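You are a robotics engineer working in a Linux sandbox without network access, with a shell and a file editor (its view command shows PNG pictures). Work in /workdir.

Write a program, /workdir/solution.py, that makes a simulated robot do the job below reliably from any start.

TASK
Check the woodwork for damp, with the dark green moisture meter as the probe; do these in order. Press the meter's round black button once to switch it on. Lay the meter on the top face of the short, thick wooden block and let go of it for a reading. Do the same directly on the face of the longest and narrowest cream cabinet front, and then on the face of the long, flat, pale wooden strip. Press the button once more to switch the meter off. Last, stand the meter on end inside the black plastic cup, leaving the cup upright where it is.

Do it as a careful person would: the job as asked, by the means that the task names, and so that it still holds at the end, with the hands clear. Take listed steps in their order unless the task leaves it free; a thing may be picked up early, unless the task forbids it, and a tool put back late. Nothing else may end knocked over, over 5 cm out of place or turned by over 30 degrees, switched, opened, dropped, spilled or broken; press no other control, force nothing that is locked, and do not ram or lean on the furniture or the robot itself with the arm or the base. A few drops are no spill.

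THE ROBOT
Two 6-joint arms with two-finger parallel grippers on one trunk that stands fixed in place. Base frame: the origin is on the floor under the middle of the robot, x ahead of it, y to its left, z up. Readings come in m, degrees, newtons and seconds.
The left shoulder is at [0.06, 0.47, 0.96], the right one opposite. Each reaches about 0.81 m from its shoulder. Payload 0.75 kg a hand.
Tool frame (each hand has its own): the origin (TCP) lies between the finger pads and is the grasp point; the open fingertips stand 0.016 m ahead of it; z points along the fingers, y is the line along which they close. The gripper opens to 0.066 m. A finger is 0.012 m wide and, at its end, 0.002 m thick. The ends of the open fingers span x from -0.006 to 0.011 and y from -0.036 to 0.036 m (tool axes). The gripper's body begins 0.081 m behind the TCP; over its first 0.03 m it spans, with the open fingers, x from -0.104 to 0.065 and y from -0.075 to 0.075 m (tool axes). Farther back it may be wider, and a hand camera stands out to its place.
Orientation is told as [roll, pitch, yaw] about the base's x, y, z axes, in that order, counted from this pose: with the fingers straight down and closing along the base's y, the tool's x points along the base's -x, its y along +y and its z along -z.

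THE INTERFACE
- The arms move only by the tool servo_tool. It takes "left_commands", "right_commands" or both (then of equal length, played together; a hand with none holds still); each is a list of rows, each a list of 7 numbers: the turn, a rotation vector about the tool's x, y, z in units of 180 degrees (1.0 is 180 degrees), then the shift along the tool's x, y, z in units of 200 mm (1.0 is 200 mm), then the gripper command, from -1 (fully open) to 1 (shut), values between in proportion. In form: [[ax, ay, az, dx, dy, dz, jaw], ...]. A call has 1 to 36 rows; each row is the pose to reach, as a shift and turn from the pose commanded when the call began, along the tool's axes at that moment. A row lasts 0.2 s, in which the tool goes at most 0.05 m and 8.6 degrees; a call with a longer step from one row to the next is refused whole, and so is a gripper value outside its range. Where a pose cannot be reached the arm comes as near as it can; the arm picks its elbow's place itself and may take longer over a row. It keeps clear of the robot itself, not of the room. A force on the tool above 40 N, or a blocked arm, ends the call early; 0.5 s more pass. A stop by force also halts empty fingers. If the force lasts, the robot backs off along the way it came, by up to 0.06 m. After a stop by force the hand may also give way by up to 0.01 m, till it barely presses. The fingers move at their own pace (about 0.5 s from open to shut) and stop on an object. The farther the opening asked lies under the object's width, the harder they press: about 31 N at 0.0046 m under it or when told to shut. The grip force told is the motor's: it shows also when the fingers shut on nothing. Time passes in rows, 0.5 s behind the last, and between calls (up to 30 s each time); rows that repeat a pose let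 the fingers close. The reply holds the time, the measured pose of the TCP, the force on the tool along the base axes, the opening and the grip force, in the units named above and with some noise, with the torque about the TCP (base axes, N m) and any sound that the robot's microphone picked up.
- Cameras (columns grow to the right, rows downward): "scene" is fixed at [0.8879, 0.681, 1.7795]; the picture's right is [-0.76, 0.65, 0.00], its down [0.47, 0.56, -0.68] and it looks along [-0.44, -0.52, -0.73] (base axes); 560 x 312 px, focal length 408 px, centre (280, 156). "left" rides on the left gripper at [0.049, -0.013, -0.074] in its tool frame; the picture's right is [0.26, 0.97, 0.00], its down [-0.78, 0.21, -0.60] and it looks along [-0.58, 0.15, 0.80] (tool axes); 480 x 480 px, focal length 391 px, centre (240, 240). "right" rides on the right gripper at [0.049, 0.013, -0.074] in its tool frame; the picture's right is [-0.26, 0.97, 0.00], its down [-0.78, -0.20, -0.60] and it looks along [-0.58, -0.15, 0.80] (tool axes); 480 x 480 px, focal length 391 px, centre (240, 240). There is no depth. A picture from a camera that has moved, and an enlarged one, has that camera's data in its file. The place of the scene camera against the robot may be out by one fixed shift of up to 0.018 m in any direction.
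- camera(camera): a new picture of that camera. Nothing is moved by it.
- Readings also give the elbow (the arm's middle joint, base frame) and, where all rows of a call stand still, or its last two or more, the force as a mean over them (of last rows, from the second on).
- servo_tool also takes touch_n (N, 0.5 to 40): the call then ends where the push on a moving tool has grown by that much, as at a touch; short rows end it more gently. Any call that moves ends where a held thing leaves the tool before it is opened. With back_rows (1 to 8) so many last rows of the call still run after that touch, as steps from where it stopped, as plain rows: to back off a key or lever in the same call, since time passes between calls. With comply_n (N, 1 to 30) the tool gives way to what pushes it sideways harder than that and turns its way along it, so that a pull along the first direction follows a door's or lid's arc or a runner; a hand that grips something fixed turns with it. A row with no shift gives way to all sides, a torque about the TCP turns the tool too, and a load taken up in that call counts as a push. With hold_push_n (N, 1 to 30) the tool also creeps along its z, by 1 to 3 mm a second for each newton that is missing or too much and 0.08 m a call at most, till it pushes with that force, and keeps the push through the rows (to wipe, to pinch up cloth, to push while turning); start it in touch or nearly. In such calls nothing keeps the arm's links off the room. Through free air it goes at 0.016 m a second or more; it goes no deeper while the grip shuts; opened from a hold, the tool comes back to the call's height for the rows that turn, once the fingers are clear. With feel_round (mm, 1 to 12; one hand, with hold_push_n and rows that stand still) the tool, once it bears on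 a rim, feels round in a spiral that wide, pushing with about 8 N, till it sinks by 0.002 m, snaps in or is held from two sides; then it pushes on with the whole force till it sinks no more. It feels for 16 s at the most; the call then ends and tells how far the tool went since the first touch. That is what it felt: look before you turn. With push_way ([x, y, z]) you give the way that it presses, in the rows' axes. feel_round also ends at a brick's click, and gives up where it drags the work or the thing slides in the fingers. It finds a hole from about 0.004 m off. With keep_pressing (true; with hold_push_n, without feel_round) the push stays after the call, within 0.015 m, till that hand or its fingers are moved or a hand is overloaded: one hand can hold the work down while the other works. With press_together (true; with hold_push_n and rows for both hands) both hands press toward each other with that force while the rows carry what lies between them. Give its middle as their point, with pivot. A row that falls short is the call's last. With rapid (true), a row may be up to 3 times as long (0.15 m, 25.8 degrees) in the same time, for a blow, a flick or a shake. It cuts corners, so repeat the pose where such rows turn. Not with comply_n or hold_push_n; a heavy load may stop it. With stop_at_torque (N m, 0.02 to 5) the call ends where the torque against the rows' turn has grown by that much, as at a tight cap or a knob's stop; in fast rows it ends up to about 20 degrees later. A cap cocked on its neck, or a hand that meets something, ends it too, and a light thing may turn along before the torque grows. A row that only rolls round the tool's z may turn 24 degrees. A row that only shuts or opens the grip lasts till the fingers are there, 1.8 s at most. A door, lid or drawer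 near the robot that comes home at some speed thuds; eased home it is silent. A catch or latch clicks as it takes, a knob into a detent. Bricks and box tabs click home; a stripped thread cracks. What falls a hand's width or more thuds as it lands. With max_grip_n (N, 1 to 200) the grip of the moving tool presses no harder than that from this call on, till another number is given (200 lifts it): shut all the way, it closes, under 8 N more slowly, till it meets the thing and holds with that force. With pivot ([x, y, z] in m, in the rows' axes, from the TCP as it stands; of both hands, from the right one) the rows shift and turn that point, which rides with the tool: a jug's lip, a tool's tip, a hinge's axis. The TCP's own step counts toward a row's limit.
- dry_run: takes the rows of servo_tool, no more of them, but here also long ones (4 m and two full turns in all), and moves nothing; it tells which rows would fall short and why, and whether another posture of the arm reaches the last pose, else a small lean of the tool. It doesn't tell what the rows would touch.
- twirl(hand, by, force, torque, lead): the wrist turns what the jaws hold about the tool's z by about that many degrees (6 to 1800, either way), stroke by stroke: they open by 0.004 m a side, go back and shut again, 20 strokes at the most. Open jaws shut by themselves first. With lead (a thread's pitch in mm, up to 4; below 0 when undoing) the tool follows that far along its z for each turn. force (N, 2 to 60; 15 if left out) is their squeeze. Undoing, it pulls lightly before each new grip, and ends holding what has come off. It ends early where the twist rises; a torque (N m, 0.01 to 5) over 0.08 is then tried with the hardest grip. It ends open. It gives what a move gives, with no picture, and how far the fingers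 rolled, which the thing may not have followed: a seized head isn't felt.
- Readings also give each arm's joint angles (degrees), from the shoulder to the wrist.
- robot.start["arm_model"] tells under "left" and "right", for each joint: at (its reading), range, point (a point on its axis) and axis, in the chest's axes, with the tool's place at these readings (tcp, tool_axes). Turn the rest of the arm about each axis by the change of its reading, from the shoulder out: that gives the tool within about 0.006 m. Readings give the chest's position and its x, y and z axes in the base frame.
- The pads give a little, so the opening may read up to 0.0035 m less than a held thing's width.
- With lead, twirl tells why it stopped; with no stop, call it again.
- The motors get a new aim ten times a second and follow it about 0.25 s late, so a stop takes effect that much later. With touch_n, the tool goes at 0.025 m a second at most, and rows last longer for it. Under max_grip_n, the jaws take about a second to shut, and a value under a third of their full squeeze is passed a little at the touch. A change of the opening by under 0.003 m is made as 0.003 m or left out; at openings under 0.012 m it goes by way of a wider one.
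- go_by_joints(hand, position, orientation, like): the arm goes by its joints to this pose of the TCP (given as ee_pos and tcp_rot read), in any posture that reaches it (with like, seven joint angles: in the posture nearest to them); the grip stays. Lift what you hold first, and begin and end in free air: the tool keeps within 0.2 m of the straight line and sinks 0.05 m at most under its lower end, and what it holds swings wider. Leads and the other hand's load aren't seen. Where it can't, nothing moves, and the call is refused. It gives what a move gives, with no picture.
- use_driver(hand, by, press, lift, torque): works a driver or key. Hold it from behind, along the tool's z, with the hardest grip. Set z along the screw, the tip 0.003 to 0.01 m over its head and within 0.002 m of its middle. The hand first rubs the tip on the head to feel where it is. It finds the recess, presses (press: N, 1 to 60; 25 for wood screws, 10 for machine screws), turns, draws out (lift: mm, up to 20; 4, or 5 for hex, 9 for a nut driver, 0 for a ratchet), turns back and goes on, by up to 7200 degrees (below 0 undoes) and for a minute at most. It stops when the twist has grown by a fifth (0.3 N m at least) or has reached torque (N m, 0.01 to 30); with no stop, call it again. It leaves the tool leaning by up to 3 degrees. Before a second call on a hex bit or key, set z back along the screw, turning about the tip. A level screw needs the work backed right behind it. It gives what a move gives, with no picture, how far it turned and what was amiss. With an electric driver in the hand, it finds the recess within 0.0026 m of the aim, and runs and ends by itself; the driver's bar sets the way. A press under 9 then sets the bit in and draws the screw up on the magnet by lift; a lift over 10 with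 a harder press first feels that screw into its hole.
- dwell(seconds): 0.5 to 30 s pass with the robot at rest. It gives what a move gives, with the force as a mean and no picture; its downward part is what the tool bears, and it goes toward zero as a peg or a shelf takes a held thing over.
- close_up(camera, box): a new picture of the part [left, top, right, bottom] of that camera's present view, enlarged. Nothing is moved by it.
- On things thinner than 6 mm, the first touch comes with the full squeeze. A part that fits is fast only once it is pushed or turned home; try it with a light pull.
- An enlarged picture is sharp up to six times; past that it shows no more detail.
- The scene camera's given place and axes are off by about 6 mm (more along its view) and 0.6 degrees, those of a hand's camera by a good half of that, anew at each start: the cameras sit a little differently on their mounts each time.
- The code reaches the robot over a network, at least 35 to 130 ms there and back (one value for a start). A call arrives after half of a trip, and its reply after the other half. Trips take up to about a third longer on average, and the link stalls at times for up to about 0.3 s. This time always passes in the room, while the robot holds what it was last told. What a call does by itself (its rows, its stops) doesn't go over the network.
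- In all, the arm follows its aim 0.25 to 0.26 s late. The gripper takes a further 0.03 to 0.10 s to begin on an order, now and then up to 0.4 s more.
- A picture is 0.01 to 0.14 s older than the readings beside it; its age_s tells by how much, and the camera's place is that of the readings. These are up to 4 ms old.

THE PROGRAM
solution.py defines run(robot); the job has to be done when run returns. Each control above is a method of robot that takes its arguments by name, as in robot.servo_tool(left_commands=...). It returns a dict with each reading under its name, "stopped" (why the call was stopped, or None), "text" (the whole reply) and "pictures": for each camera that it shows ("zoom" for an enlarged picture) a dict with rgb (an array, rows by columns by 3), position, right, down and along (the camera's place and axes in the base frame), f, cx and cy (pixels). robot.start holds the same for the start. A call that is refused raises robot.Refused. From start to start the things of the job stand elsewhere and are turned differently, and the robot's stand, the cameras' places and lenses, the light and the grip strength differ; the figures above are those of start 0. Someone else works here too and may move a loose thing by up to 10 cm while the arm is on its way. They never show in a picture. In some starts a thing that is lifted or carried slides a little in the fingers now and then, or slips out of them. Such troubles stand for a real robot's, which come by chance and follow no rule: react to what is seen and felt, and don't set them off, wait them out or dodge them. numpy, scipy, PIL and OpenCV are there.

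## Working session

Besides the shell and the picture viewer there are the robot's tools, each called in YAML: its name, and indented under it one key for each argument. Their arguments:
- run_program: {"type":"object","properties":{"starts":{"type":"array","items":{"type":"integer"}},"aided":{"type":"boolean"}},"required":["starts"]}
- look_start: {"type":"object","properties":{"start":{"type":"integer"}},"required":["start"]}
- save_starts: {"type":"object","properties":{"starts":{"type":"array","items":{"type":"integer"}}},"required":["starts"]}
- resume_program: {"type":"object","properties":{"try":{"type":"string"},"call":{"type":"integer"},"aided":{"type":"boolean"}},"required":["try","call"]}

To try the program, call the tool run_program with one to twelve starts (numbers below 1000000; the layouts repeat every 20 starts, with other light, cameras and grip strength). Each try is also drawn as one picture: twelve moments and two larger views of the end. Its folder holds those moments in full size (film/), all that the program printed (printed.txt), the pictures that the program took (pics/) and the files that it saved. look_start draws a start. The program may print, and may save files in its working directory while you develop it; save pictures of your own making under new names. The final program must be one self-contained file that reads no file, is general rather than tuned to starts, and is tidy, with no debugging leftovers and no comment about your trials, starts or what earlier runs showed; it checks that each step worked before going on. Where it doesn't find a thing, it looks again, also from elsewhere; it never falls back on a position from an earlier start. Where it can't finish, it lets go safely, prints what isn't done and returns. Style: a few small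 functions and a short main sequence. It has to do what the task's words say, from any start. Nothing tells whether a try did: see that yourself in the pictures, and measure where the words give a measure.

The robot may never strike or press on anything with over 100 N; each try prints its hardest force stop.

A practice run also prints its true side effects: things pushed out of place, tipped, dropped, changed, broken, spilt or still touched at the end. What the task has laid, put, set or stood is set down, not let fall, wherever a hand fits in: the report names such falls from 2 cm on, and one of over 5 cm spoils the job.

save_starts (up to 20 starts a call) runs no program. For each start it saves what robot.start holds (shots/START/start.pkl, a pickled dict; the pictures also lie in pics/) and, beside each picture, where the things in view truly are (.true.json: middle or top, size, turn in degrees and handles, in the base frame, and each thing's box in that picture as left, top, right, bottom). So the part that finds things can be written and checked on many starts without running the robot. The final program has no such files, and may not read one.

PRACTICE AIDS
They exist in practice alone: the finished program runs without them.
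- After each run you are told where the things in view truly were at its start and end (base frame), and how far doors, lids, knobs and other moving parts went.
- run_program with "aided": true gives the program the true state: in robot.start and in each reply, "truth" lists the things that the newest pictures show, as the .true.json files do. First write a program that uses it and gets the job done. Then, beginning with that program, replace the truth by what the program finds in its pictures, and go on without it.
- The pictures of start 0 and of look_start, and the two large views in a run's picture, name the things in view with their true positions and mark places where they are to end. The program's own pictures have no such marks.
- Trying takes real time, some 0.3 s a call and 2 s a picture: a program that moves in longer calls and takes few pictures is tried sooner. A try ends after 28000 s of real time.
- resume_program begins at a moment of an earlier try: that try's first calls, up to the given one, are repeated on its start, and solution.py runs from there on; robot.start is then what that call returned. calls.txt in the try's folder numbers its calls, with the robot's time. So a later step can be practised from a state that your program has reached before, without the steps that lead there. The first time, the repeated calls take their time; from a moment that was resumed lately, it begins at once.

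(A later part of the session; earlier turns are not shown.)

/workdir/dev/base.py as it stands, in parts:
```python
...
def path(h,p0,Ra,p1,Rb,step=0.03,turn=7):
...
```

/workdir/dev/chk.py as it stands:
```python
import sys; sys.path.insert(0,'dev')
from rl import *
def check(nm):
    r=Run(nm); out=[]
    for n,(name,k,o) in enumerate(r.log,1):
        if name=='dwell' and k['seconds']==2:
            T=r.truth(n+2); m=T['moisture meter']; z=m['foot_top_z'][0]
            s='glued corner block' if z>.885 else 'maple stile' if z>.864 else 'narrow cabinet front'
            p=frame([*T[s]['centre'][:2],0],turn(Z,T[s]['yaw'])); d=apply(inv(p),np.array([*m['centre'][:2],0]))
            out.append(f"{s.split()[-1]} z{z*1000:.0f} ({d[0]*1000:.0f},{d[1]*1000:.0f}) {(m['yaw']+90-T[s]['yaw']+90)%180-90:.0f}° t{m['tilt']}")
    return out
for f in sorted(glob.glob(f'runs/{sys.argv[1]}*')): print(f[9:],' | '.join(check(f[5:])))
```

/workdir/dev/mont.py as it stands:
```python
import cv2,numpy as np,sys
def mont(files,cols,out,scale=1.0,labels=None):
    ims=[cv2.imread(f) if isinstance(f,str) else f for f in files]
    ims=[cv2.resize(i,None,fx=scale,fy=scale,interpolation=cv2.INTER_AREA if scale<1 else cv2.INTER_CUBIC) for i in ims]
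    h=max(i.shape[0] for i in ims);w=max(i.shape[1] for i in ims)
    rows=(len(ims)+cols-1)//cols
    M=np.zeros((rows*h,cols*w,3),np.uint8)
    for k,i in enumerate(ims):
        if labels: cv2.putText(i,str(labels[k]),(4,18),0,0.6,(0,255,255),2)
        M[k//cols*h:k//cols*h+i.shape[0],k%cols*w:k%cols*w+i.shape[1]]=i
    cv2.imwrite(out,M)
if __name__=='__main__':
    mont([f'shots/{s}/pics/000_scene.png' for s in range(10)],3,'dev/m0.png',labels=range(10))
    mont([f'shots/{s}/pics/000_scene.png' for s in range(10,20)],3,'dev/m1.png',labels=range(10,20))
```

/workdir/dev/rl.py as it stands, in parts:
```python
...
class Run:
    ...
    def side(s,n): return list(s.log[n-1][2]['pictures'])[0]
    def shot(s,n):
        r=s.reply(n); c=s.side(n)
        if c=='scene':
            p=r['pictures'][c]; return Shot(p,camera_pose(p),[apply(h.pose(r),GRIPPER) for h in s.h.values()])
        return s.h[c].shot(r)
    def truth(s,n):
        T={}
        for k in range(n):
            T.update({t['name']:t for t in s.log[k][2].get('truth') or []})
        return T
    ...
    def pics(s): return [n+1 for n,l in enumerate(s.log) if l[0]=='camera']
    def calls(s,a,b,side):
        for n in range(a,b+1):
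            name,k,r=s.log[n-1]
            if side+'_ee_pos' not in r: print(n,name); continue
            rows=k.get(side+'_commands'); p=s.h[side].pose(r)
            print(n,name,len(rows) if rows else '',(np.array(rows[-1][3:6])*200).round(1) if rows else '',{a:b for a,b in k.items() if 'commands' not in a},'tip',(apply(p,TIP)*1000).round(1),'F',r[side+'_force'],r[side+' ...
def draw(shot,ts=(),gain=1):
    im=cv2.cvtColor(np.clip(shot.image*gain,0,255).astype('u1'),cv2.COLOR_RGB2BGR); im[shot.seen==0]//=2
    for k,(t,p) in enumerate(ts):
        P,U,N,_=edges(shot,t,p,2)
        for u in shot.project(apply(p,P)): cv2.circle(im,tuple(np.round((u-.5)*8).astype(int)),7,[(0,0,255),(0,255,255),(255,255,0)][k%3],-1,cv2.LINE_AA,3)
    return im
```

run_program:
  starts: [220,222,223,224,225,226,227,228,229,230,231,233]
  aided: true

```text
start 220: the program ran to its end; ended at 452 s after 267 calls; force stops 0; side effects: none; picture: runs/033_start220/film.png
truly, at the start (base frame, m): moisture meter button middle [0.445, -0.248, 0.889], slid to -0.0 (shut 0.0, open 0.004); moisture meter middle [0.457, -0.256, 0.871], turned -123.0 degrees; glued corner block middle [0.682, -0.27, 0.877], turned -12.0 degrees; narrow cabinet front middle [0.405, 0.228, 0.848], turned 88.0 degrees; maple stile middle [0.418, 0.08, 0.859], turned 89.0 degrees; black plastic cup middle [0.555, -0.129, 0.887], turned 90.0 degrees; right hinge arm middle [0.316, -0.289, 0.89], turned to -0.0 degrees (shut 0.0, open 80.0); short cabinet front middle [0.471, 0.142, 0.829], turned 89.0 degrees
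truly, at the end (base frame, m): moisture meter button middle [0.541, -0.128, 0.917], slid to -0.0 (shut 0.0, open 0.004); moisture meter middle [0.559, -0.128, 0.903], turned 90.0 degrees; glued corner block middle [0.682, -0.27, 0.877], turned -11.0 degrees; narrow cabinet front middle [0.405, 0.228, 0.848], turned 88.0 degrees; maple stile middle [0.418, 0.08, 0.859], turned 89.0 degrees; black plastic cup middle [0.557, -0.128, 0.887], turned 91.0 degrees; right hinge arm middle [0.316, -0.289, 0.89], turned to -0.0 degrees (shut 0.0, open 80.0); left hinge arm middle [0.32, -0.67, 0.89], turned to -0.0 degrees (shut 0.0, open 80.0); plain cabinet front middle [0.526, -0.505, 0.829], turned 89.0 degrees; hinged cabinet front middle [0.553, -0.485, 0.85], turned 91.0 degrees
truly, parts that move: moisture meter button slides from 0 (shut) to 4 (open) mm: -0 at the start, -0 to -0 on the way, -0 at the end; right hinge arm turns from 0 (shut) to 80 (open) degrees: -0 at the start, -0 to -0 on the way, -0 at the end; left hinge arm turns from 0 (shut) to 80 (open) degrees: -0 at the start, -0 to -0 on the way, -0 at the end

start 222: the program ran to its end; ended at 458 s after 267 calls; force stops 0; side effects: none; picture: runs/033_start222/film.png
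truly, at the start (base frame, m): moisture meter button middle [0.598, -0.352, 0.889], slid to -0.0 (shut 0.0, open 0.004); moisture meter middle [0.584, -0.352, 0.871], turned 89.0 degrees; glued corner block middle [0.731, -0.353, 0.877], turned -73.0 degrees; narrow cabinet front middle [0.405, 0.128, 0.848], turned 88.0 degrees; maple stile middle [0.418, -0.02, 0.859], turned 89.0 degrees; black plastic cup middle [0.555, -0.229, 0.887], turned 90.0 degrees; right hinge arm middle [0.316, -0.389, 0.89], turned to -0.0 degrees (shut 0.0, open 80.0)
truly, at the end (base frame, m): moisture meter button middle [0.54, -0.221, 0.889], slid to -0.0 (shut 0.0, open 0.004); moisture meter middle [0.554, -0.232, 0.903], turned -130.0 degrees; glued corner block middle [0.731, -0.353, 0.877], turned -73.0 degrees; narrow cabinet front middle [0.405, 0.128, 0.848], turned 88.0 degrees; maple stile middle [0.417, -0.02, 0.859], turned 89.0 degrees; black plastic cup middle [0.554, -0.232, 0.887], turned 90.0 degrees; right hinge arm middle [0.316, -0.389, 0.89], turned to -0.0 degrees (shut 0.0, open 80.0); left hinge arm middle [0.32, -0.77, 0.89], turned to -0.0 degrees (shut 0.0, open 80.0); hinged cabinet front middle [0.553, -0.585, 0.85], turned 91.0 degrees; plain cabinet front middle [0.526, -0.605, 0.829], turned 89.0 degrees
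truly, parts that move: moisture meter button slides from 0 (shut) to 4 (open) mm: -0 at the start, -0 to -0 on the way, -0 at the end; right hinge arm turns from 0 (shut) to 80 (open) degrees: -0 at the start, -0 to -0 on the way, -0 at the end; left hinge arm turns from 0 (shut) to 80 (open) degrees: -0 at the start, -0 to -0 on the way, -0 at the end

start 223: the program ran to its end; ended at 477 s after 281 calls; force stops 0; side effects: none; picture: runs/033_start223/film.png
truly, at the start (base frame, m): moisture meter button middle [0.606, -0.287, 0.889], slid to -0.0 (shut 0.0, open 0.004); moisture meter middle [0.62, -0.289, 0.871], turned -97.0 degrees; glued corner block middle [0.73, -0.3, 0.877], turned -94.0 degrees; narrow cabinet front middle [0.455, 0.178, 0.848], turned 88.0 degrees; maple stile middle [0.468, 0.03, 0.859], turned 89.0 degrees; black plastic cup middle [0.605, -0.179, 0.887], turned 90.0 degrees; right hinge arm middle [0.366, -0.339, 0.89], turned to -0.0 degrees (shut 0.0, open 80.0); short cabinet front middle [0.521, 0.092, 0.829], turned 89.0 degrees
truly, at the end (base frame, m): moisture meter button middle [0.597, -0.192, 0.917], slid to -0.0 (shut 0.0, open 0.004); moisture meter middle [0.606, -0.177, 0.903], turned 149.0 degrees; glued corner block middle [0.73, -0.3, 0.877], turned -94.0 degrees; narrow cabinet front middle [0.455, 0.178, 0.848], turned 88.0 degrees; maple stile middle [0.468, 0.03, 0.859], turned 89.0 degrees; black plastic cup middle [0.606, -0.177, 0.887], turned 90.0 degrees; right hinge arm middle [0.366, -0.339, 0.89], turned to -0.0 degrees (shut 0.0, open 80.0); left hinge arm middle [0.37, -0.72, 0.89], turned to -0.0 degrees (shut 0.0, open 80.0)
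truly, parts that move: moisture meter button slides from 0 (shut) to 4 (open) mm: -0 at the start, -0 to -0 on the way, -0 at the end; right hinge arm turns from 0 (shut) to 80 (open) degrees: -0 at the start, -0 to -0 on the way, -0 at the end; left hinge arm turns from 0 (shut) to 80 (open) degrees: -0 at the start, -0 to -0 on the way, -0 at the end

start 224: the program ran to its end; ended at 450 s after 276 calls; force stops 0; side effects: none; picture: runs/033_start224/film.png
truly, at the start (base frame, m): moisture meter button middle [0.595, -0.361, 0.889], slid to -0.0 (shut 0.0, open 0.004); moisture meter middle [0.582, -0.356, 0.871], turned 69.0 degrees; glued corner block middle [0.727, -0.327, 0.877], turned 4.0 degrees; narrow cabinet front middle [0.405, 0.128, 0.848], turned 88.0 degrees; maple stile middle [0.418, -0.02, 0.859], turned 89.0 degrees; black plastic cup middle [0.555, -0.229, 0.887], turned 90.0 degrees; right hinge arm middle [0.316, -0.389, 0.89], turned to -0.0 degrees (shut 0.0, open 80.0)
truly, at the end (base frame, m): moisture meter button middle [0.536, -0.23, 0.889], slid to -0.0 (shut 0.0, open 0.004); moisture meter middle [0.554, -0.233, 0.903], turned -100.0 degrees; glued corner block middle [0.727, -0.327, 0.877], turned 4.0 degrees; narrow cabinet front middle [0.405, 0.128, 0.848], turned 88.0 degrees; maple stile middle [0.418, -0.02, 0.859], turned 89.0 degrees; black plastic cup middle [0.554, -0.233, 0.887], turned 89.0 degrees; right hinge arm middle [0.316, -0.389, 0.89], turned to -0.0 degrees (shut 0.0, open 80.0); left hinge arm middle [0.32, -0.77, 0.89], turned to -0.0 degrees (shut 0.0, open 80.0); hinged cabinet front middle [0.553, -0.585, 0.85], turned 91.0 degrees; plain cabinet front middle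 [0.526, -0.605, 0.829], turned 89.0 degrees
truly, parts that move: moisture meter button slides from 0 (shut) to 4 (open) mm: -0 at the start, -0 to 0.1 on the way, -0 at the end; right hinge arm turns from 0 (shut) to 80 (open) degrees: -0 at the start, -0 to -0 on the way, -0 at the end; left hinge arm turns from 0 (shut) to 80 (open) degrees: -0 at the start, -0 to -0 on the way, -0 at the end

start 225: the program ran to its end; ended at 504 s after 295 calls; force stops 0; side effects: none; picture: runs/033_start225/film.png
truly, at the start (base frame, m): moisture meter button middle [0.443, -0.235, 0.889], slid to -0.0 (shut 0.0, open 0.004); moisture meter middle [0.456, -0.229, 0.871], turned -65.0 degrees; glued corner block middle [0.663, -0.247, 0.877], turned 124.0 degrees; narrow cabinet front middle [0.455, 0.228, 0.848], turned 88.0 degrees; maple stile middle [0.468, 0.08, 0.859], turned 89.0 degrees; black plastic cup middle [0.605, -0.129, 0.887], turned 90.0 degrees; right hinge arm middle [0.366, -0.289, 0.89], turned to -0.0 degrees (shut 0.0, open 80.0); short cabinet front middle [0.521, 0.142, 0.829], turned 89.0 degrees
truly, at the end (base frame, m): moisture meter button middle [0.591, -0.129, 0.917], slid to -0.0 (shut 0.0, open 0.004); moisture meter middle [0.609, -0.129, 0.903], turned 90.0 degrees; glued corner block middle [0.663, -0.247, 0.877], turned 124.0 degrees; narrow cabinet front middle [0.455, 0.228, 0.848], turned 88.0 degrees; maple stile middle [0.468, 0.08, 0.859], turned 89.0 degrees; black plastic cup middle [0.608, -0.129, 0.887], turned 91.0 degrees; right hinge arm middle [0.366, -0.289, 0.89], turned to -0.0 degrees (shut 0.0, open 80.0); left hinge arm middle [0.37, -0.67, 0.89], turned to -0.0 degrees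 (shut 0.0, open 80.0)
truly, parts that move: moisture meter button slides from 0 (shut) to 4 (open) mm: -0 at the start, -0 to -0 on the way, -0 at the end; right hinge arm turns from 0 (shut) to 80 (open) degrees: -0 at the start, -0 to -0 on the way, -0 at the end; left hinge arm turns from 0 (shut) to 80 (open) degrees: -0 at the start, -0 to -0 on the way, -0 at the end
[225 393s] MISHAP the display did not change

start 226: the program ran to its end; ended at 459 s after 269 calls; force stops 0; side effects: none; picture: runs/033_start226/film.png
truly, at the start (base frame, m): moisture meter button middle [0.394, -0.344, 0.889], slid to -0.0 (shut 0.0, open 0.004); moisture meter middle [0.404, -0.354, 0.871], turned -136.0 degrees; glued corner block middle [0.723, -0.318, 0.877], turned 152.0 degrees; narrow cabinet front middle [0.405, 0.128, 0.848], turned 88.0 degrees; maple stile middle [0.418, -0.02, 0.859], turned 89.0 degrees; black plastic cup middle [0.555, -0.229, 0.887], turned 90.0 degrees; right hinge arm middle [0.316, -0.389, 0.89], turned to -0.0 degrees (shut 0.0, open 80.0)
truly, at the end (base frame, m): moisture meter button middle [0.535, -0.229, 0.889], slid to -0.0 (shut 0.0, open 0.004); moisture meter middle [0.553, -0.232, 0.903], turned -100.0 degrees; glued corner block middle [0.723, -0.318, 0.877], turned 152.0 degrees; narrow cabinet front middle [0.405, 0.128, 0.848], turned 88.0 degrees; maple stile middle [0.418, -0.02, 0.859], turned 89.0 degrees; black plastic cup middle [0.553, -0.232, 0.887], turned 89.0 degrees; right hinge arm middle [0.316, -0.389, 0.89], turned to -0.0 degrees (shut 0.0, open 80.0); left hinge arm middle [0.32, -0.77, 0.89], turned to -0.0 degrees (shut 0.0, open 80.0); hinged cabinet front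 middle [0.553, -0.585, 0.85], turned 91.0 degrees; plain cabinet front middle [0.526, -0.605, 0.829], turned 89.0 degrees
truly, parts that move: moisture meter button slides from 0 (shut) to 4 (open) mm: -0 at the start, -0 to -0 on the way, -0 at the end; right hinge arm turns from 0 (shut) to 80 (open) degrees: -0 at the start, -0 to -0 on the way, -0 at the end; left hinge arm turns from 0 (shut) to 80 (open) degrees: -0 at the start, -0 to -0 on the way, -0 at the end

start 227: the program ran to its end; ended at 451 s after 270 calls; force stops 0; side effects: none; picture: runs/033_start227/film.png
truly, at the start (base frame, m): moisture meter button middle [0.465, -0.211, 0.889], slid to -0.0 (shut 0.0, open 0.004); moisture meter middle [0.466, -0.225, 0.871], turned -176.0 degrees; glued corner block middle [0.646, -0.255, 0.877], turned 87.0 degrees; narrow cabinet front middle [0.405, 0.228, 0.848], turned 88.0 degrees; maple stile middle [0.418, 0.08, 0.859], turned 89.0 degrees; black plastic cup middle [0.555, -0.129, 0.887], turned 90.0 degrees; right hinge arm middle [0.316, -0.289, 0.89], turned to -0.0 degrees (shut 0.0, open 80.0); short cabinet front middle [0.471, 0.142, 0.829], turned 89.0 degrees
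truly, at the end (base frame, m): moisture meter button middle [0.537, -0.126, 0.889], slid to -0.0 (shut 0.0, open 0.004); moisture meter middle [0.554, -0.129, 0.903], turned -100.0 degrees; glued corner block middle [0.646, -0.255, 0.877], turned 87.0 degrees; narrow cabinet front middle [0.405, 0.228, 0.848], turned 88.0 degrees; maple stile middle [0.418, 0.08, 0.859], turned 89.0 degrees; black plastic cup middle [0.555, -0.129, 0.887], turned 90.0 degrees; right hinge arm middle [0.316, -0.289, 0.89], turned to -0.0 degrees (shut 0.0, open 80.0); left hinge arm middle [0.32, -0.67, 0.89], turned to -0.0 degrees (shut 0.0, open 80.0); plain cabinet front middle [0.526, -0.505, 0.829], turned 89.0 degrees; hinged cabinet front middle [0.553, -0.485, 0.85], turned 91.0 degrees
truly, parts that move: moisture meter button slides from 0 (shut) to 4 (open) mm: -0 at the start, -0 to -0 on the way, -0 at the end; right hinge arm turns from 0 (shut) to 80 (open) degrees: -0 at the start, -0 to -0 on the way, -0 at the end; left hinge arm turns from 0 (shut) to 80 (open) degrees: -0 at the start, -0 to -0 on the way, -0 at the end

start 228: the program ran to its end; ended at 516 s after 292 calls; force stops 0; side effects: none; picture: runs/033_start228/film.png
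truly, at the start (base frame, m): moisture meter button middle [0.399, -0.315, 0.89], slid to -0.0 (shut 0.0, open 0.004); moisture meter middle [0.39, -0.327, 0.873], turned 142.0 degrees; glued corner block middle [0.646, -0.375, 0.877], turned 161.0 degrees; narrow cabinet front middle [0.405, 0.128, 0.848], turned 88.0 degrees; maple stile middle [0.418, -0.02, 0.859], turned 89.0 degrees; black plastic cup middle [0.555, -0.229, 0.887], turned 90.0 degrees; right hinge arm middle [0.316, -0.389, 0.89], turned to -0.0 degrees (shut 0.0, open 80.0)
truly, at the end (base frame, m): moisture meter button middle [0.546, -0.245, 0.917], slid to -0.0 (shut 0.0, open 0.004); moisture meter middle [0.552, -0.228, 0.903], turned 160.0 degrees; glued corner block middle [0.646, -0.375, 0.877], turned 161.0 degrees; narrow cabinet front middle [0.405, 0.128, 0.848], turned 88.0 degrees; maple stile middle [0.418, -0.019, 0.859], turned 89.0 degrees; black plastic cup middle [0.552, -0.228, 0.887], turned 90.0 degrees; right hinge arm middle [0.316, -0.389, 0.89], turned to -0.0 degrees (shut 0.0, open 80.0); left hinge arm middle [0.32, -0.77, 0.89], turned to -0.0 degrees (shut 0.0, open 80.0)
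truly, parts that move: moisture meter button slides from 0 (shut) to 4 (open) mm: -0 at the start, -0 to -0 on the way, -0 at the end; right hinge arm turns from 0 (shut) to 80 (open) degrees: -0 at the start, -0 to -0 on the way, -0 at the end; left hinge arm turns from 0 (shut) to 80 (open) degrees: -0 at the start, -0 to -0 on the way, -0 at the end
[81 163s] MISHAP the meter slipped from the fingers

start 229: the program ran to its end; ended at 463 s after 268 calls; force stops 0; side effects: none; picture: runs/033_start229/film.png
truly, at the start (base frame, m): moisture meter button middle [0.452, -0.257, 0.889], slid to -0.0 (shut 0.0, open 0.004); moisture meter middle [0.466, -0.253, 0.871], turned -72.0 degrees; glued corner block middle [0.695, -0.244, 0.877], turned 128.0 degrees; narrow cabinet front middle [0.405, 0.228, 0.848], turned 88.0 degrees; maple stile middle [0.418, 0.08, 0.859], turned 89.0 degrees; black plastic cup middle [0.555, -0.129, 0.887], turned 90.0 degrees; right hinge arm middle [0.316, -0.289, 0.89], turned to -0.0 degrees (shut 0.0, open 80.0); short cabinet front middle [0.471, 0.142, 0.829], turned 89.0 degrees
truly, at the end (base frame, m): moisture meter button middle [0.542, -0.128, 0.917], slid to -0.0 (shut 0.0, open 0.004); moisture meter middle [0.56, -0.128, 0.903], turned 90.0 degrees; glued corner block middle [0.695, -0.244, 0.877], turned 128.0 degrees; narrow cabinet front middle [0.405, 0.228, 0.848], turned 88.0 degrees; maple stile middle [0.418, 0.08, 0.859], turned 89.0 degrees; black plastic cup middle [0.558, -0.128, 0.887], turned 90.0 degrees; right hinge arm middle [0.316, -0.289, 0.89], turned to -0.0 degrees (shut 0.0, open 80.0); left hinge arm middle [0.32, -0.67, 0.89], turned to -0.0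 degrees (shut 0.0, open 80.0); plain cabinet front middle [0.526, -0.505, 0.829], turned 89.0 degrees; hinged cabinet front middle [0.553, -0.485, 0.85], turned 91.0 degrees
truly, parts that move: moisture meter button slides from 0 (shut) to 4 (open) mm: -0 at the start, -0 to -0 on the way, -0 at the end; right hinge arm turns from 0 (shut) to 80 (open) degrees: -0 at the start, -0 to -0 on the way, -0 at the end; left hinge arm turns from 0 (shut) to 80 (open) degrees: -0 at the start, -0 to -0 on the way, -0 at the end

start 230: the program ran to its end; ended at 505 s after 293 calls; force stops 1, the hardest at 40 N; side effects: none; picture: runs/033_start230/film.png
truly, at the start (base frame, m): moisture meter button middle [0.438, -0.227, 0.889], slid to -0.0 (shut 0.0, open 0.004); moisture meter middle [0.452, -0.232, 0.871], turned -108.0 degrees; glued corner block middle [0.744, -0.269, 0.877], turned 25.0 degrees; narrow cabinet front middle [0.455, 0.228, 0.848], turned 88.0 degrees; maple stile middle [0.468, 0.081, 0.859], turned 89.0 degrees; black plastic cup middle [0.605, -0.128, 0.887], turned 90.0 degrees; right hinge arm middle [0.367, -0.289, 0.89], turned to -0.0 degrees (shut 0.0, open 80.0); short cabinet front middle [0.521, 0.142, 0.829], turned 89.0 degrees
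truly, at the end (base frame, m): moisture meter button middle [0.591, -0.129, 0.917], slid to -0.0 (shut 0.0, open 0.004); moisture meter middle [0.609, -0.129, 0.903], turned 90.0 degrees; glued corner block middle [0.744, -0.269, 0.877], turned 25.0 degrees; narrow cabinet front middle [0.456, 0.228, 0.848], turned 89.0 degrees; maple stile middle [0.47, 0.081, 0.859], turned 89.0 degrees; black plastic cup middle [0.608, -0.128, 0.887], turned 90.0 degrees; right hinge arm middle [0.367, -0.289, 0.89], turned to -0.0 degrees (shut 0.0, open 80.0); left hinge arm middle [0.371, -0.67, 0.89], turned to -0.0 degrees (shut 0.0, open 80.0)
truly, parts that move: moisture meter button slides from 0 (shut) to 4 (open) mm: -0 at the start, -0 to -0 on the way, -0 at the end; right hinge arm turns from 0 (shut) to 80 (open) degrees: -0 at the start, -0 to -0 on the way, -0 at the end; left hinge arm turns from 0 (shut) to 80 (open) degrees: -0 at the start, -0 to -0 on the way, -0 at the end
[226 397s] MISHAP the display did not change

start 231: the program ran to its end; ended at 758 s after 449 calls; force stops 1, the hardest at 40 N; side effects: moisture meter was dropped, not set down; picture: runs/033_start231/film.png
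truly, at the start (base frame, m): moisture meter button middle [0.523, -0.384, 0.889], slid to -0.0 (shut 0.0, open 0.004); moisture meter middle [0.513, -0.395, 0.871], turned 137.0 degrees; glued corner block middle [0.683, -0.363, 0.877], turned 167.0 degrees; narrow cabinet front middle [0.405, 0.078, 0.848], turned 88.0 degrees; maple stile middle [0.418, -0.069, 0.859], turned 89.0 degrees; black plastic cup middle [0.555, -0.278, 0.887], turned 90.0 degrees; right hinge arm middle [0.317, -0.439, 0.89], turned to -0.0 degrees (shut 0.0, open 80.0)
truly, at the end (base frame, m): moisture meter button middle [0.526, -0.173, 0.856], slid to -0.0 (shut 0.0, open 0.004); moisture meter middle [0.543, -0.159, 0.861], turned 180.0 degrees; glued corner block middle [0.683, -0.363, 0.877], turned 167.0 degrees; narrow cabinet front middle [0.405, 0.078, 0.848], turned 88.0 degrees; maple stile middle [0.418, -0.069, 0.859], turned 89.0 degrees; black plastic cup middle [0.555, -0.278, 0.887], turned 90.0 degrees; right hinge arm middle [0.317, -0.439, 0.89], turned to -0.0 degrees (shut 0.0, open 80.0); left hinge arm middle [0.321, -0.82, 0.89], turned to -0.0 degrees (shut 0.0, open 80.0)
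truly, parts that move: moisture meter button slides from 0 (shut) to 4 (open) mm: -0 at the start, -0 to -0 on the way, -0 at the end; right hinge arm turns from 0 (shut) to 80 (open) degrees: -0 at the start, -0 to -0 on the way, -0 at the end; left hinge arm turns from 0 (shut) to 80 (open) degrees: -0 at the start, -0 to -0 on the way, -0 at the end
[251 416s] MISHAP the meter slipped from the fingers
[291 486s] MISHAP the meter is not to be found within reach
[331 552s] MISHAP the meter is not to be found within reach
[370 620s] MISHAP the meter is not to be found within reach
[409 686s] MISHAP the meter is not to be found within reach
[448 753s] MISHAP the meter is not to be found within reach
Stopped: the meter is not to be found within reach. Not done: standing the meter in the cup.

start 233: the program ran to its end; ended at 462 s after 274 calls; force stops 0; side effects: none; picture: runs/033_start233/film.png
truly, at the start (base frame, m): moisture meter button middle [0.417, -0.354, 0.889], slid to -0.0 (shut 0.0, open 0.004); moisture meter middle [0.41, -0.342, 0.871], turned 30.0 degrees; glued corner block middle [0.725, -0.338, 0.877], turned -35.0 degrees; narrow cabinet front middle [0.405, 0.128, 0.848], turned 88.0 degrees; maple stile middle [0.418, -0.02, 0.859], turned 89.0 degrees; black plastic cup middle [0.555, -0.229, 0.887], turned 90.0 degrees; right hinge arm middle [0.316, -0.389, 0.89], turned to -0.0 degrees (shut 0.0, open 80.0)
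truly, at the end (base frame, m): moisture meter button middle [0.547, -0.243, 0.917], slid to -0.0 (shut 0.0, open 0.004); moisture meter middle [0.556, -0.227, 0.903], turned 150.0 degrees; glued corner block middle [0.725, -0.338, 0.877], turned -35.0 degrees; narrow cabinet front middle [0.405, 0.128, 0.848], turned 88.0 degrees; maple stile middle [0.418, -0.02, 0.859], turned 89.0 degrees; black plastic cup middle [0.556, -0.228, 0.887], turned 90.0 degrees; right hinge arm middle [0.316, -0.389, 0.89], turned to -0.0 degrees (shut 0.0, open 80.0); left hinge arm middle [0.32, -0.77, 0.89], turned to -0.0 degrees (shut 0.0, open 80.0); hinged cabinet front middle [0.553, -0.585, 0.85], turned 91.0 degrees; plain cabinet front middle [0.526, -0.605, 0.829], turned 89.0 degrees
truly, parts that move: moisture meter button slides from 0 (shut) to 4 (open) mm: -0 at the start, -0 to -0 on the way, -0 at the end; right hinge arm turns from 0 (shut) to 80 (open) degrees: -0 at the start, -0 to -0 on the way, -0 at the end; left hinge arm turns from 0 (shut) to 80 (open) degrees: -0 at the start, -0 to -0 on the way, -0 at the end
```

```bash
cd /workdir; grep -B10 -A16 "slipped" runs/033_start231/notes.txt | cut -c1-170; for s in 225 230; do echo == $s; grep -B8 -A9 "MISHAP" runs/033_start$s/notes.txt | cut -c1-170; done; python3 dev/chk.py 033; python3 - <<'E'
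import sys; sys.path.insert(0,'dev')
from rl import *
r=Run('033_start231'); r.calls(244,256,'right'); P=[n for n in r.pics() if n>251][:6]; print(P, r.truth(P[2])['moisture meter'])
ims=[cv2.resize(draw(r.shot(n)),(480,480) if r.side(n)!='scene' else (861,480)) for n in P[:4]]
cv2.imwrite('dev/o.png',np.hstack(ims[1:4]))
E
```

```text
[231 380s]     cup q 0.87 at [ 0.554 -0.278  0.888] yaw 32 err [-1.1  0.1  1.2] 31.8 tilt 0
[231 380s] green 0.041432995
[234 384s] rec meter [0.73]
[234 384s]     meter q 0.80 at [0.419 0.008 0.885] yaw 89 err [-0.6 -0.7  3.3] -0.4 tilt 0
[237 389s] rec cup [0.7]
[237 389s]     cup q 0.92 at [ 0.554 -0.278  0.888] yaw -150 err [-1.3 -0.3  1.2] 30.4 tilt 0
[237 389s] plan right cup 26.7 lean 35 tip [-0.038  0.     0.009] posture [  0.54 -53.78  88.74 -71.11]
[240 396s]     meter q 0.86 at [0.42  0.011 0.88 ] yaw 88 err [-0.4  1.8 -1.6] -0.7 tilt 0
[247 406s] sink 4 [ 0.2 -0.4 -1.1] [2.8, 1.9, 5.8]
[251 416s] STOP stopped in row 19 (right hand): the held thing left the tool; the commanded pose is now the measured
[251 416s] MISHAP the meter slipped from the fingers
[256 423s] rec cup [0.75]
[256 423s]     cup q 0.89 at [ 0.554 -0.278  0.888] yaw 15 err [-0.5 -0.3  1.1] 14.6 tilt 0
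[256 423s] green 0.06776812
[259 425s] rec meter [0.54]
[259 425s]     meter q 0.09 at [ 0.55  -0.159  0.87 ] yaw 83 err [6.8 0.1 8.7] -7.5 tilt 109
[259 425s] rec meter [0.57 0.59 0.54 0.49 0.43]
[259 425s]     meter q 0.22 at [ 0.551 -0.163  0.891] yaw -90 err [ 8.  -4.4 30.1] -0.1 tilt 109
[259 425s] rec meter [0.57 0.59 0.54 0.49 0.43]
[259 425s]     meter q 0.41 at [ 0.55  -0.164  0.894] yaw -91 err [ 7.  -4.9 32.9] -0.6 tilt 109
[259 425s] rec meter [0.4]
[259 425s]     meter q 0.50 at [ 0.549 -0.159  0.87 ] yaw 83 err [6.1 0.  8.6] -6.7 tilt 109
[259 425s] rec meter [0.41 0.42 0.4  0.36 0.32]
[259 425s]     meter q 0.70 at [ 0.551 -0.166  0.885] yaw 90 err [ 8.4 -6.7 23.9] 0.2 tilt 109
[259 425s] back True [np.float32(0.51855856), np.float32(0.61819357)]
[263 432s] rec meter [0.55]
[263 432s]     meter q 0.25 at [ 0.551 -0.159  0.885] yaw 90 err [ 8.  -0.1 23.9] -0.1 tilt 109
== 225
[212 368s]     meter q 0.66 at [0.463 0.021 0.881] yaw -90 err [-2.7 -0.6 -0.7] 0.6 tilt 0
[212 368s] display 0.34
[215 374s]     meter q 0.70 at [0.464 0.023 0.88 ] yaw -91 err [-1.8  1.1 -1.9] 0.2 tilt 0
[220 383s] sink -3 [-0.7 -0.7 13.7] [8.4, 9.3, 4.4]
[221 385s] heard click
[225 393s] rec meter [0.81]
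[225 393s]     meter q 0.75 at [0.464 0.021 0.88 ] yaw -91 err [-2.  -0.8 -1.8] 0.0 tilt 0
[225 393s] display 0.35
[225 393s] MISHAP the display did not change
[230 399s] rec meter [0.8]
[230 399s]     meter q 0.54 at [0.465 0.021 0.88 ] yaw -94 err [-1.3 -0.6 -1.8] -3.3 tilt 0
[230 399s] rec meter [0.54 0.82 0.8  0.71 0.62]
[230 399s]     meter q 0.71 at [0.463 0.023 0.875] yaw -91 err [-2.8  0.9 -6.9] 0.1 tilt 0
[230 399s] display 0.34
[234 407s]     meter q 0.72 at [0.464 0.023 0.88 ] yaw -91 err [-1.8  1.  -2. ] 0.1 tilt 0
[239 416s] sink 4 [-1.1  0.9 19. ] [3.3, 6.2, 6.4]
[240 418s] heard click
[245 428s] rec meter [0.78]
== 230
[212 371s]     meter q 0.78 at [0.474 0.007 0.878] yaw -91 err [ 5.6  0.7 -3.8] -0.1 tilt 0
[212 371s] display 0.28
[215 377s]     meter q 0.66 at [0.474 0.005 0.88 ] yaw -90 err [ 6.  -1.  -1.6] 0.5 tilt 0
[220 386s] sink 1 [-0.8  0.5 19.9] [2.2, 2.6, 6.1]
[221 388s] heard click
[226 397s] rec meter [0.78]
[226 397s]     meter q 0.70 at [0.475 0.004 0.881] yaw -91 err [ 7.7 -0.9 -1.4] 0.2 tilt 0
[226 397s] display 0.29
[226 397s] MISHAP the display did not change
[231 403s] rec meter [0.77]
[231 403s]     meter q 0.82 at [0.474 0.004 0.881] yaw -91 err [ 6.6 -0.8 -1.1] -0.3 tilt 0
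[231 403s] display 0.27
[234 410s]     meter q 0.65 at [0.473 0.004 0.88 ] yaw -91 err [ 6.5 -0.5 -2. ] 0.2 tilt 0
[239 418s] sink 6 [ 0.6  1.1 21.5] [1.5, 0.9, 4.7]
[240 420s] heard click
[245 430s] rec meter [0.78]
[245 430s]     meter q 0.60 at [0.474 0.004 0.88 ] yaw -92 err [ 8.1 -0.4 -1.8] -1.0 tilt 0
[245 430s] rec meter [0.63 0.76 0.78 0.65 0.59]
start220 block z896 (-2,3) 2° t0 | front z858 (-224,87) 0° t0 | front z850 (78,1) 0° t0 | stile z869 (-73,1) -1° t0
start222 block z896 (1,2) 75° t0 | front z858 (-128,82) -2° t0 | front z850 (76,-2) 1° t0 | stile z869 (30,-2) 0° t0
start223 block z896 (-2,4) -88° t0 | front z858 (-179,96) 0° t0 | front z850 (77,-1) 1° t0 | stile z869 (-40,-1) 1° t0
start224 block z896 (-13,2) -1° t0 | front z858 (-117,90) 1° t0 | front z850 (81,1) 0° t0 | stile z869 (16,-1) -1° t0
start225 block z896 (1,1) 76° t0 | front z858 (-220,79) 0° t0 | front z850 (78,3) 1° t0 | stile z869 (-58,1) 0° t0
start226 block z896 (15,1) 30° t0 | front z858 (-117,90) 0° t0 | front z850 (78,2) 0° t0 | stile z869 (16,-1) 0° t0
start227 block z896 (-0,1) -60° t0 | front z858 (-223,91) 0° t0 | front z850 (73,3) 0° t0 | stile z869 (-64,-0) -1° t0
start228 block z896 (-0,-2) 1° t0 | front z858 (-137,87) 0° t0 | front z850 (83,2) 1° t0 | stile z869 (12,1) 2° t0
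start229 block z896 (0,-3) 75° t0 | front z858 (-223,87) -1° t0 | front z850 (78,2) 0° t0 | stile z869 (-75,1) -1° t0
start230 block z896 (1,-0) -28° t0 | front z858 (-231,86) 1° t0 | front z850 (84,3) 0° t0 | stile z869 (-75,1) 0° t0
start231 block z896 (16,1) 15° t0 | front z858 (-77,84) 0° t0 | front z850 (79,1) 1° t0 | stile z869 (76,0) -1° t0
start233 block z896 (0,1) 44° t0 | front z858 (-121,82) 0° t0 | front z850 (77,1) 0° t0 | stile z869 (18,-1) 0° t0
244 servo_tool 4 [8.7 2.1 8.6] {} tip [420.2 -27.5 897.5] F [-0.5, -1.1, 4.4] 0.0659  
245 servo_tool 4 [6.9 1.4 9.9] {} tip [418.8 -27.5 884.8] F [2.9, 2.4, 6.4] 0.0659  
246 servo_tool 2 [ 2.9 -0.1  4. ] {} tip [418.3 -27.8 880.2] F [3.0, 1.2, 6.1] 0.0659  
247 servo_tool 2 [ 2.9 -0.1  4. ] {} tip [418.7 -27.5 875.3] F [2.8, 1.9, 5.8] 0.0659  
248 servo_tool 5 [0. 0. 0.] {'max_grip_n': 200} tip [418.7 -27.5 875. ] F [-6.2, -5.2, 4.1] 0.0545  
249 servo_tool 6 [-58.9   3.1 -80.7] {} tip [417.5 -28.9 942.5] F [-0.2, 1.0, -10.3] 0.0545  
250 servo_tool 2 [-18.5   1.7 -26.4] {} tip [418.9 -27.1 973.6] F [-0.7, 0.7, -10.3] 0.0545  
251 servo_tool 27 [ 127.5 -143.7 -215.8] {} tip [ 511.7 -206.2 1073. ] F [0.1, 0.8, 0.2] 0.0 stopped in row 19 (right hand): the held thing left the tool; the comm 
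252 servo_tool 5 [0. 0. 0.] {'max_grip_n': 200} tip [ 511.8 -206.3 1073.2] F [-1.9, -1.7, 0.4] 0.0659  
253 servo_tool 8 [ 32.9  12.4 -54.5] {} tip [ 497.3 -219.  1117. ] F [12.0, 8.9, 1.1] 0.0659  
254 servo_tool 5 [ 30.1   3.5 128.8] {} tip [ 548.4 -286.4 1028.6] F [16.1, 12.2, 5.0] 0.0659  
255 dwell   {'seconds': 0.5} tip [ 548.5 -286.7 1028.2] F [15.3, 11.2, 4.2] 0.0659  
256 camera
[256, 259, 263, 265, 267, 270] {'name': 'moisture meter', 'centre': [0.543, -0.159, 0.861], 'size': [0.055, 0.12, 0.026], 'yaw': 180.0, 'tilt': 109, 'foot_top_z': [0.831, 0.892]}
```

View /workdir/dev/o.png

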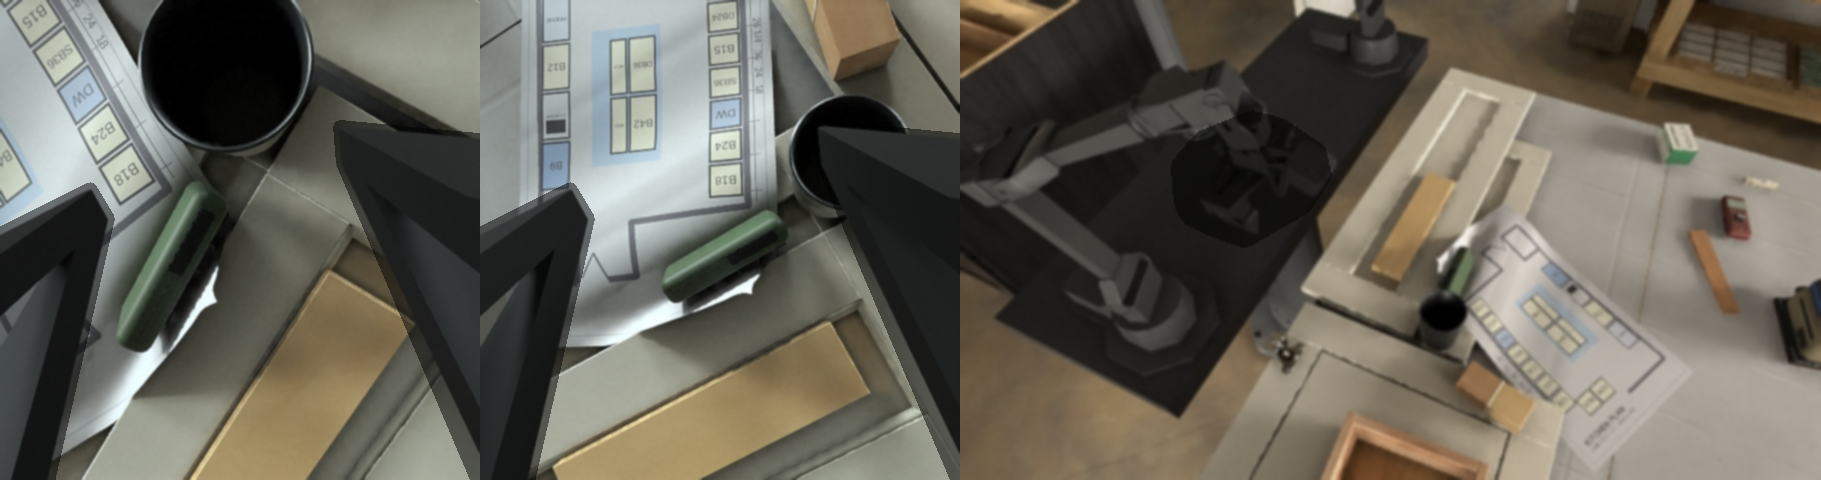

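```bash
cd /workdir; cat dev/t39.py; python3 - <<'E'
import sys; sys.path.insert(0,'dev')
from rl import *
for nm in ('033_start225','033_start230'):
    r=Run(nm); print(nm); r.calls(217,223,'right'); r.calls(237,242,'right')
    for n in (221,240): print(r.log[n-1][2]['text'][:600].replace('\n',' | '))
    print(r.truth(215)['moisture meter button'],r.truth(226)['moisture meter button'])
E
```

```text
import sys; sys.path.insert(0,'dev')
from rl import *
rows=[]
for f in sorted(glob.glob('runs/02[4-59]*')+glob.glob('runs/03*')):
    start,log,cal,_=pickle.load(open(f+'/log.pkl','rb')); k=0
    for n,(name,kw,o) in enumerate(log):
        c=kw.get('right_commands')
        if c and len(c)>3 and c[-3]==c[-4] and c[-1][-1]>0 and c[-1][5]<0 and norm(c[-1][3:6])>0:
            k+=1; p=np.array(log[n-1][2]['right_ee_pos'])
            rows.append((f[5:],k,round(norm(c[-3][3:6])*200),round(norm(p-[.06,-.47,.96]),2),o.get('heard'),'STOP' if o['stopped'] else ''))
import collections
print(collections.Counter((r[4],r[5]) for r in rows))
for r in rows:
    if r[5] or r[4]!='click' or r[1]>2: print(r)
print(sorted((r[3],r[2]) for r in rows if r[3]<.45))
033_start225
217 servo_tool 8 [-61.5  -0.7  40.2] {} tip [462.6   7.7 963. ] F [-16.4, -18.4, -5.0] 0.0  
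218 servo_tool 2 [ 6.8 -0.8 16.5] {} tip [464.3  10.7 946. ] F [-17.0, -19.3, -4.2] 0.0  
219 servo_tool 4 [ 6.8 -0.8 10. ] {} tip [467.   13.6 939.6] F [2.5, 3.5, 5.9] 0.0  
220 servo_tool 4 [10.   0.1  7.9] {} tip [464.    8.9 919. ] F [8.4, 9.3, 4.4] 0.0  
221 servo_tool 6 [-30.7  -0.5 -51.9] {} tip [463.3   7.8 955.3] F [-2.3, -0.9, -8.4] 0.0  click
222 servo_tool 5 [0. 0. 0.] {'max_grip_n': 200} tip [463.6   8.5 961.3] F [7.9, 9.1, -1.4] 0.0658  
223 servo_tool 21 [-23.   13.9 -49.9] {} tip [ 461.8    8.  1031.2] F [1.7, 1.5, -2.7] 0.0658  
237 servo_tool 3 [ 8.4  0.3 19.5] {} tip [465.7  10.4 943.8] F [-17.9, -19.9, -4.1] 0.0  
238 servo_tool 4 [7.2 0.4 9.6] {} tip [466.3  12.9 938.5] F [3.0, 3.8, 7.6] 0.0  
239 servo_tool 4 [ 9.3 -0.2  8.4] {} tip [463.7  10.4 924.2] F [3.3, 6.2, 6.4] 0.0  
240 servo_tool 7 [-28.3  -0.5 -47.2] {} tip [460.7   6.9 945. ] F [-0.8, 0.7, -8.5] 0.0  click
241 servo_tool 3 [-12.7  -2.  -16. ] {} tip [465.2   9.5 964.5] F [1.8, 1.7, -6.0] 0.0  
242 servo_tool 5 [0. 0. 0.] {'max_grip_n': 200} tip [465.7  10.7 968.3] F [8.9, 8.9, -3.2] 0.0658  
t: 384.9 | left_ee_pos: [0.2448, 0.4787, 1.1469] | left_tcp_rot: [-1.7, -1.2, 1.2] | left_force: [3.4, -0.3, 0.5] | left_moment: [-0.05, -0.16, -0.06] | left_gripper_width: 0.0661 | left_grip_force: 0.0 | left_joint angles: [-4.7, -30.7, 0.0, 101.6, 1.9, 108.1, -2.9] | left_elbow: [-0.0418, 0.4621, 1.2481] | right_ee_pos: [0.4646, 0.0062, 0.9708] | right_tcp_rot: [0.4, -28.5, 60.7] | right_force: [-2.3, -0.9, -8.4] | right_moment: [0.17, -0.09, -0.01] | right_gripper_width: 0.0 | right_grip_force: 23.3 | right_joint angles: [47.6, 38.2, 0.0, 54.3, 7.6, 60.0, -15.4] | right_elbow: [0.2169, -0.2992, 1.1589] | right joints allow 
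t: 418.3 | left_ee_pos: [0.2437, 0.4789, 1.1482] | left_tcp_rot: [-1.7, -1.4, 1.3] | left_force: [2.1, 0.8, 0.5] | left_moment: [0.02, -0.02, 0.01] | left_gripper_width: 0.0661 | left_grip_force: 0.2 | left_joint angles: [-4.7, -31.0, 0.0, 101.6, 1.9, 108.2, -2.9] | left_elbow: [-0.0429, 0.4621, 1.248] | right_ee_pos: [0.4621, 0.0053, 0.9605] | right_tcp_rot: [0.4, -28.3, 60.9] | right_force: [-0.8, 0.7, -8.5] | right_moment: [0.17, -0.08, -0.02] | right_gripper_width: 0.0 | right_grip_force: 23.9 | right_joint angles: [47.7, 37.9, 0.0, 56.6, 7.7, 58.2, -15.8] | right_elbow: [0.216, -0.2991, 1.1601] | right joints allow a turn
{'name': 'moisture meter button', 'centre': [0.466, 0.008, 0.9], 'handles': [[0.466, 0.008, 0.904]], 'moves': 'slides', 'axis': [0.0, 0.0, -1.0], 'now': -0.0, 'shut_open': [0.0, 0.004]} {'name': 'moisture meter button', 'centre': [0.466, 0.008, 0.9], 'handles': [[0.466, 0.008, 0.904]], 'moves': 'slides', 'axis': [0.0, 0.0, -1.0], 'now': -0.0, 'shut_open': [0.0, 0.004]}
033_start230
217 servo_tool 7 [-60.1  -1.2  29.8] {} tip [473.9  -9.4 965.5] F [-15.0, -16.8, -4.3] 0.0  
218 servo_tool 2 [ 8.3 -0.5 17.9] {} tip [475.3  -6.7 948.1] F [-3.8, -6.0, 3.4] 0.0  
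219 servo_tool 4 [ 7.2 -0.6  9.8] {} tip [473.8  -5.8 938.3] F [2.8, 2.7, 5.4] 0.0  
220 servo_tool 4 [ 7.2 -2.3  9.7] {} tip [473.9  -7.9 925.5] F [2.2, 2.6, 6.1] 0.0  
221 servo_tool 7 [-25.5   1.  -47.7] {} tip [473.8 -10.1 945.8] F [0.9, 1.6, -7.8] 0.0  click
222 servo_tool 2 [ -9.6   1.  -17.2] {} tip [477.9  -9.1 971.6] F [20.1, 18.7, 3.0] 0.0  
223 servo_tool 5 [0. 0. 0.] {'max_grip_n': 200} tip [477.5  -8.8 971.9] F [-4.2, -2.0, -2.1] 0.0661  
237 servo_tool 2 [ 7.2  2.  17.7] {} tip [473.6  -9.  944.3] F [-14.0, -17.6, -3.7] 0.0  
238 servo_tool 4 [ 5.4 -0.7 10.7] {} tip [475.8  -6.1 939.3] F [2.4, 1.3, 7.1] 0.0  
239 servo_tool 4 [ 8.5 -0.3  9. ] {} tip [474.7  -7.9 926.8] F [1.5, 0.9, 4.7] 0.0  
240 servo_tool 7 [-24.7   0.9 -46.3] {} tip [470.9 -10.4 945.8] F [0.8, 0.8, -7.6] 0.0  click
241 servo_tool 2 [-10.2  -1.3 -16.6] {} tip [474.6  -8.4 968.9] F [14.2, 14.1, -0.3] 0.0  
242 servo_tool 5 [0. 0. 0.] {'max_grip_n': 200} tip [474.4  -8.2 969.3] F [-2.3, -1.5, -0.9] 0.0661  
t: 387.7 | left_ee_pos: [0.2375, 0.478, 1.1477] | left_tcp_rot: [-0.2, -0.2, -3.0] | left_force: [3.7, 0.2, 0.0] | left_moment: [-0.01, -0.04, -0.05] | left_gripper_width: 0.0661 | left_grip_force: 0.0 | left_joint angles: [-2.9, -31.4, 0.0, 101.8, 0.3, 109.4, -5.8] | left_elbow: [-0.0448, 0.4649, 1.247] | right_ee_pos: [0.4684, -0.0162, 0.9564] | right_tcp_rot: [2.1, -25.3, 57.8] | right_force: [0.9, 1.6, -7.8] | right_moment: [0.17, -0.1, 0.01] | right_gripper_width: 0.0 | right_grip_force: 22.7 | right_joint angles: [45.7, 37.3, 0.0, 57.5, 8.2, 61.0, -15.1] | right_elbow: [0.2199, -0.3061, 1.1619] | right joints allow a tur
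t: 420.3 | left_ee_pos: [0.2366, 0.4782, 1.1489] | left_tcp_rot: [-0.2, -0.5, -2.9] | left_force: [1.9, -0.5, 0.9] | left_moment: [-0.04, -0.03, -0.02] | left_gripper_width: 0.0661 | left_grip_force: 0.1 | left_joint angles: [-2.9, -31.7, 0.0, 101.8, 0.2, 109.5, -5.8] | left_elbow: [-0.0471, 0.4648, 1.2473] | right_ee_pos: [0.4655, -0.0164, 0.9564] | right_tcp_rot: [1.9, -25.1, 57.8] | right_force: [0.8, 0.8, -7.6] | right_moment: [0.2, -0.09, 0.01] | right_gripper_width: 0.0 | right_grip_force: 25.1 | right_joint angles: [46.0, 36.9, 0.0, 58.3, 7.8, 60.8, -14.7] | right_elbow: [0.2179, -0.306, 1.1639] | right joints allow a t
{'name': 'moisture meter button', 'centre': [0.467, -0.009, 0.9], 'handles': [[0.467, -0.009, 0.904]], 'moves': 'slides', 'axis': [0.0, 0.0, -1.0], 'now': -0.0, 'shut_open': [0.0, 0.004]} {'name': 'moisture meter button', 'centre': [0.467, -0.009, 0.9], 'handles': [[0.467, -0.009, 0.904]], 'moves': 'slides', 'axis': [0.0, 0.0, -1.0], 'now': -0.0, 'shut_open': [0.0, 0.004]}
```

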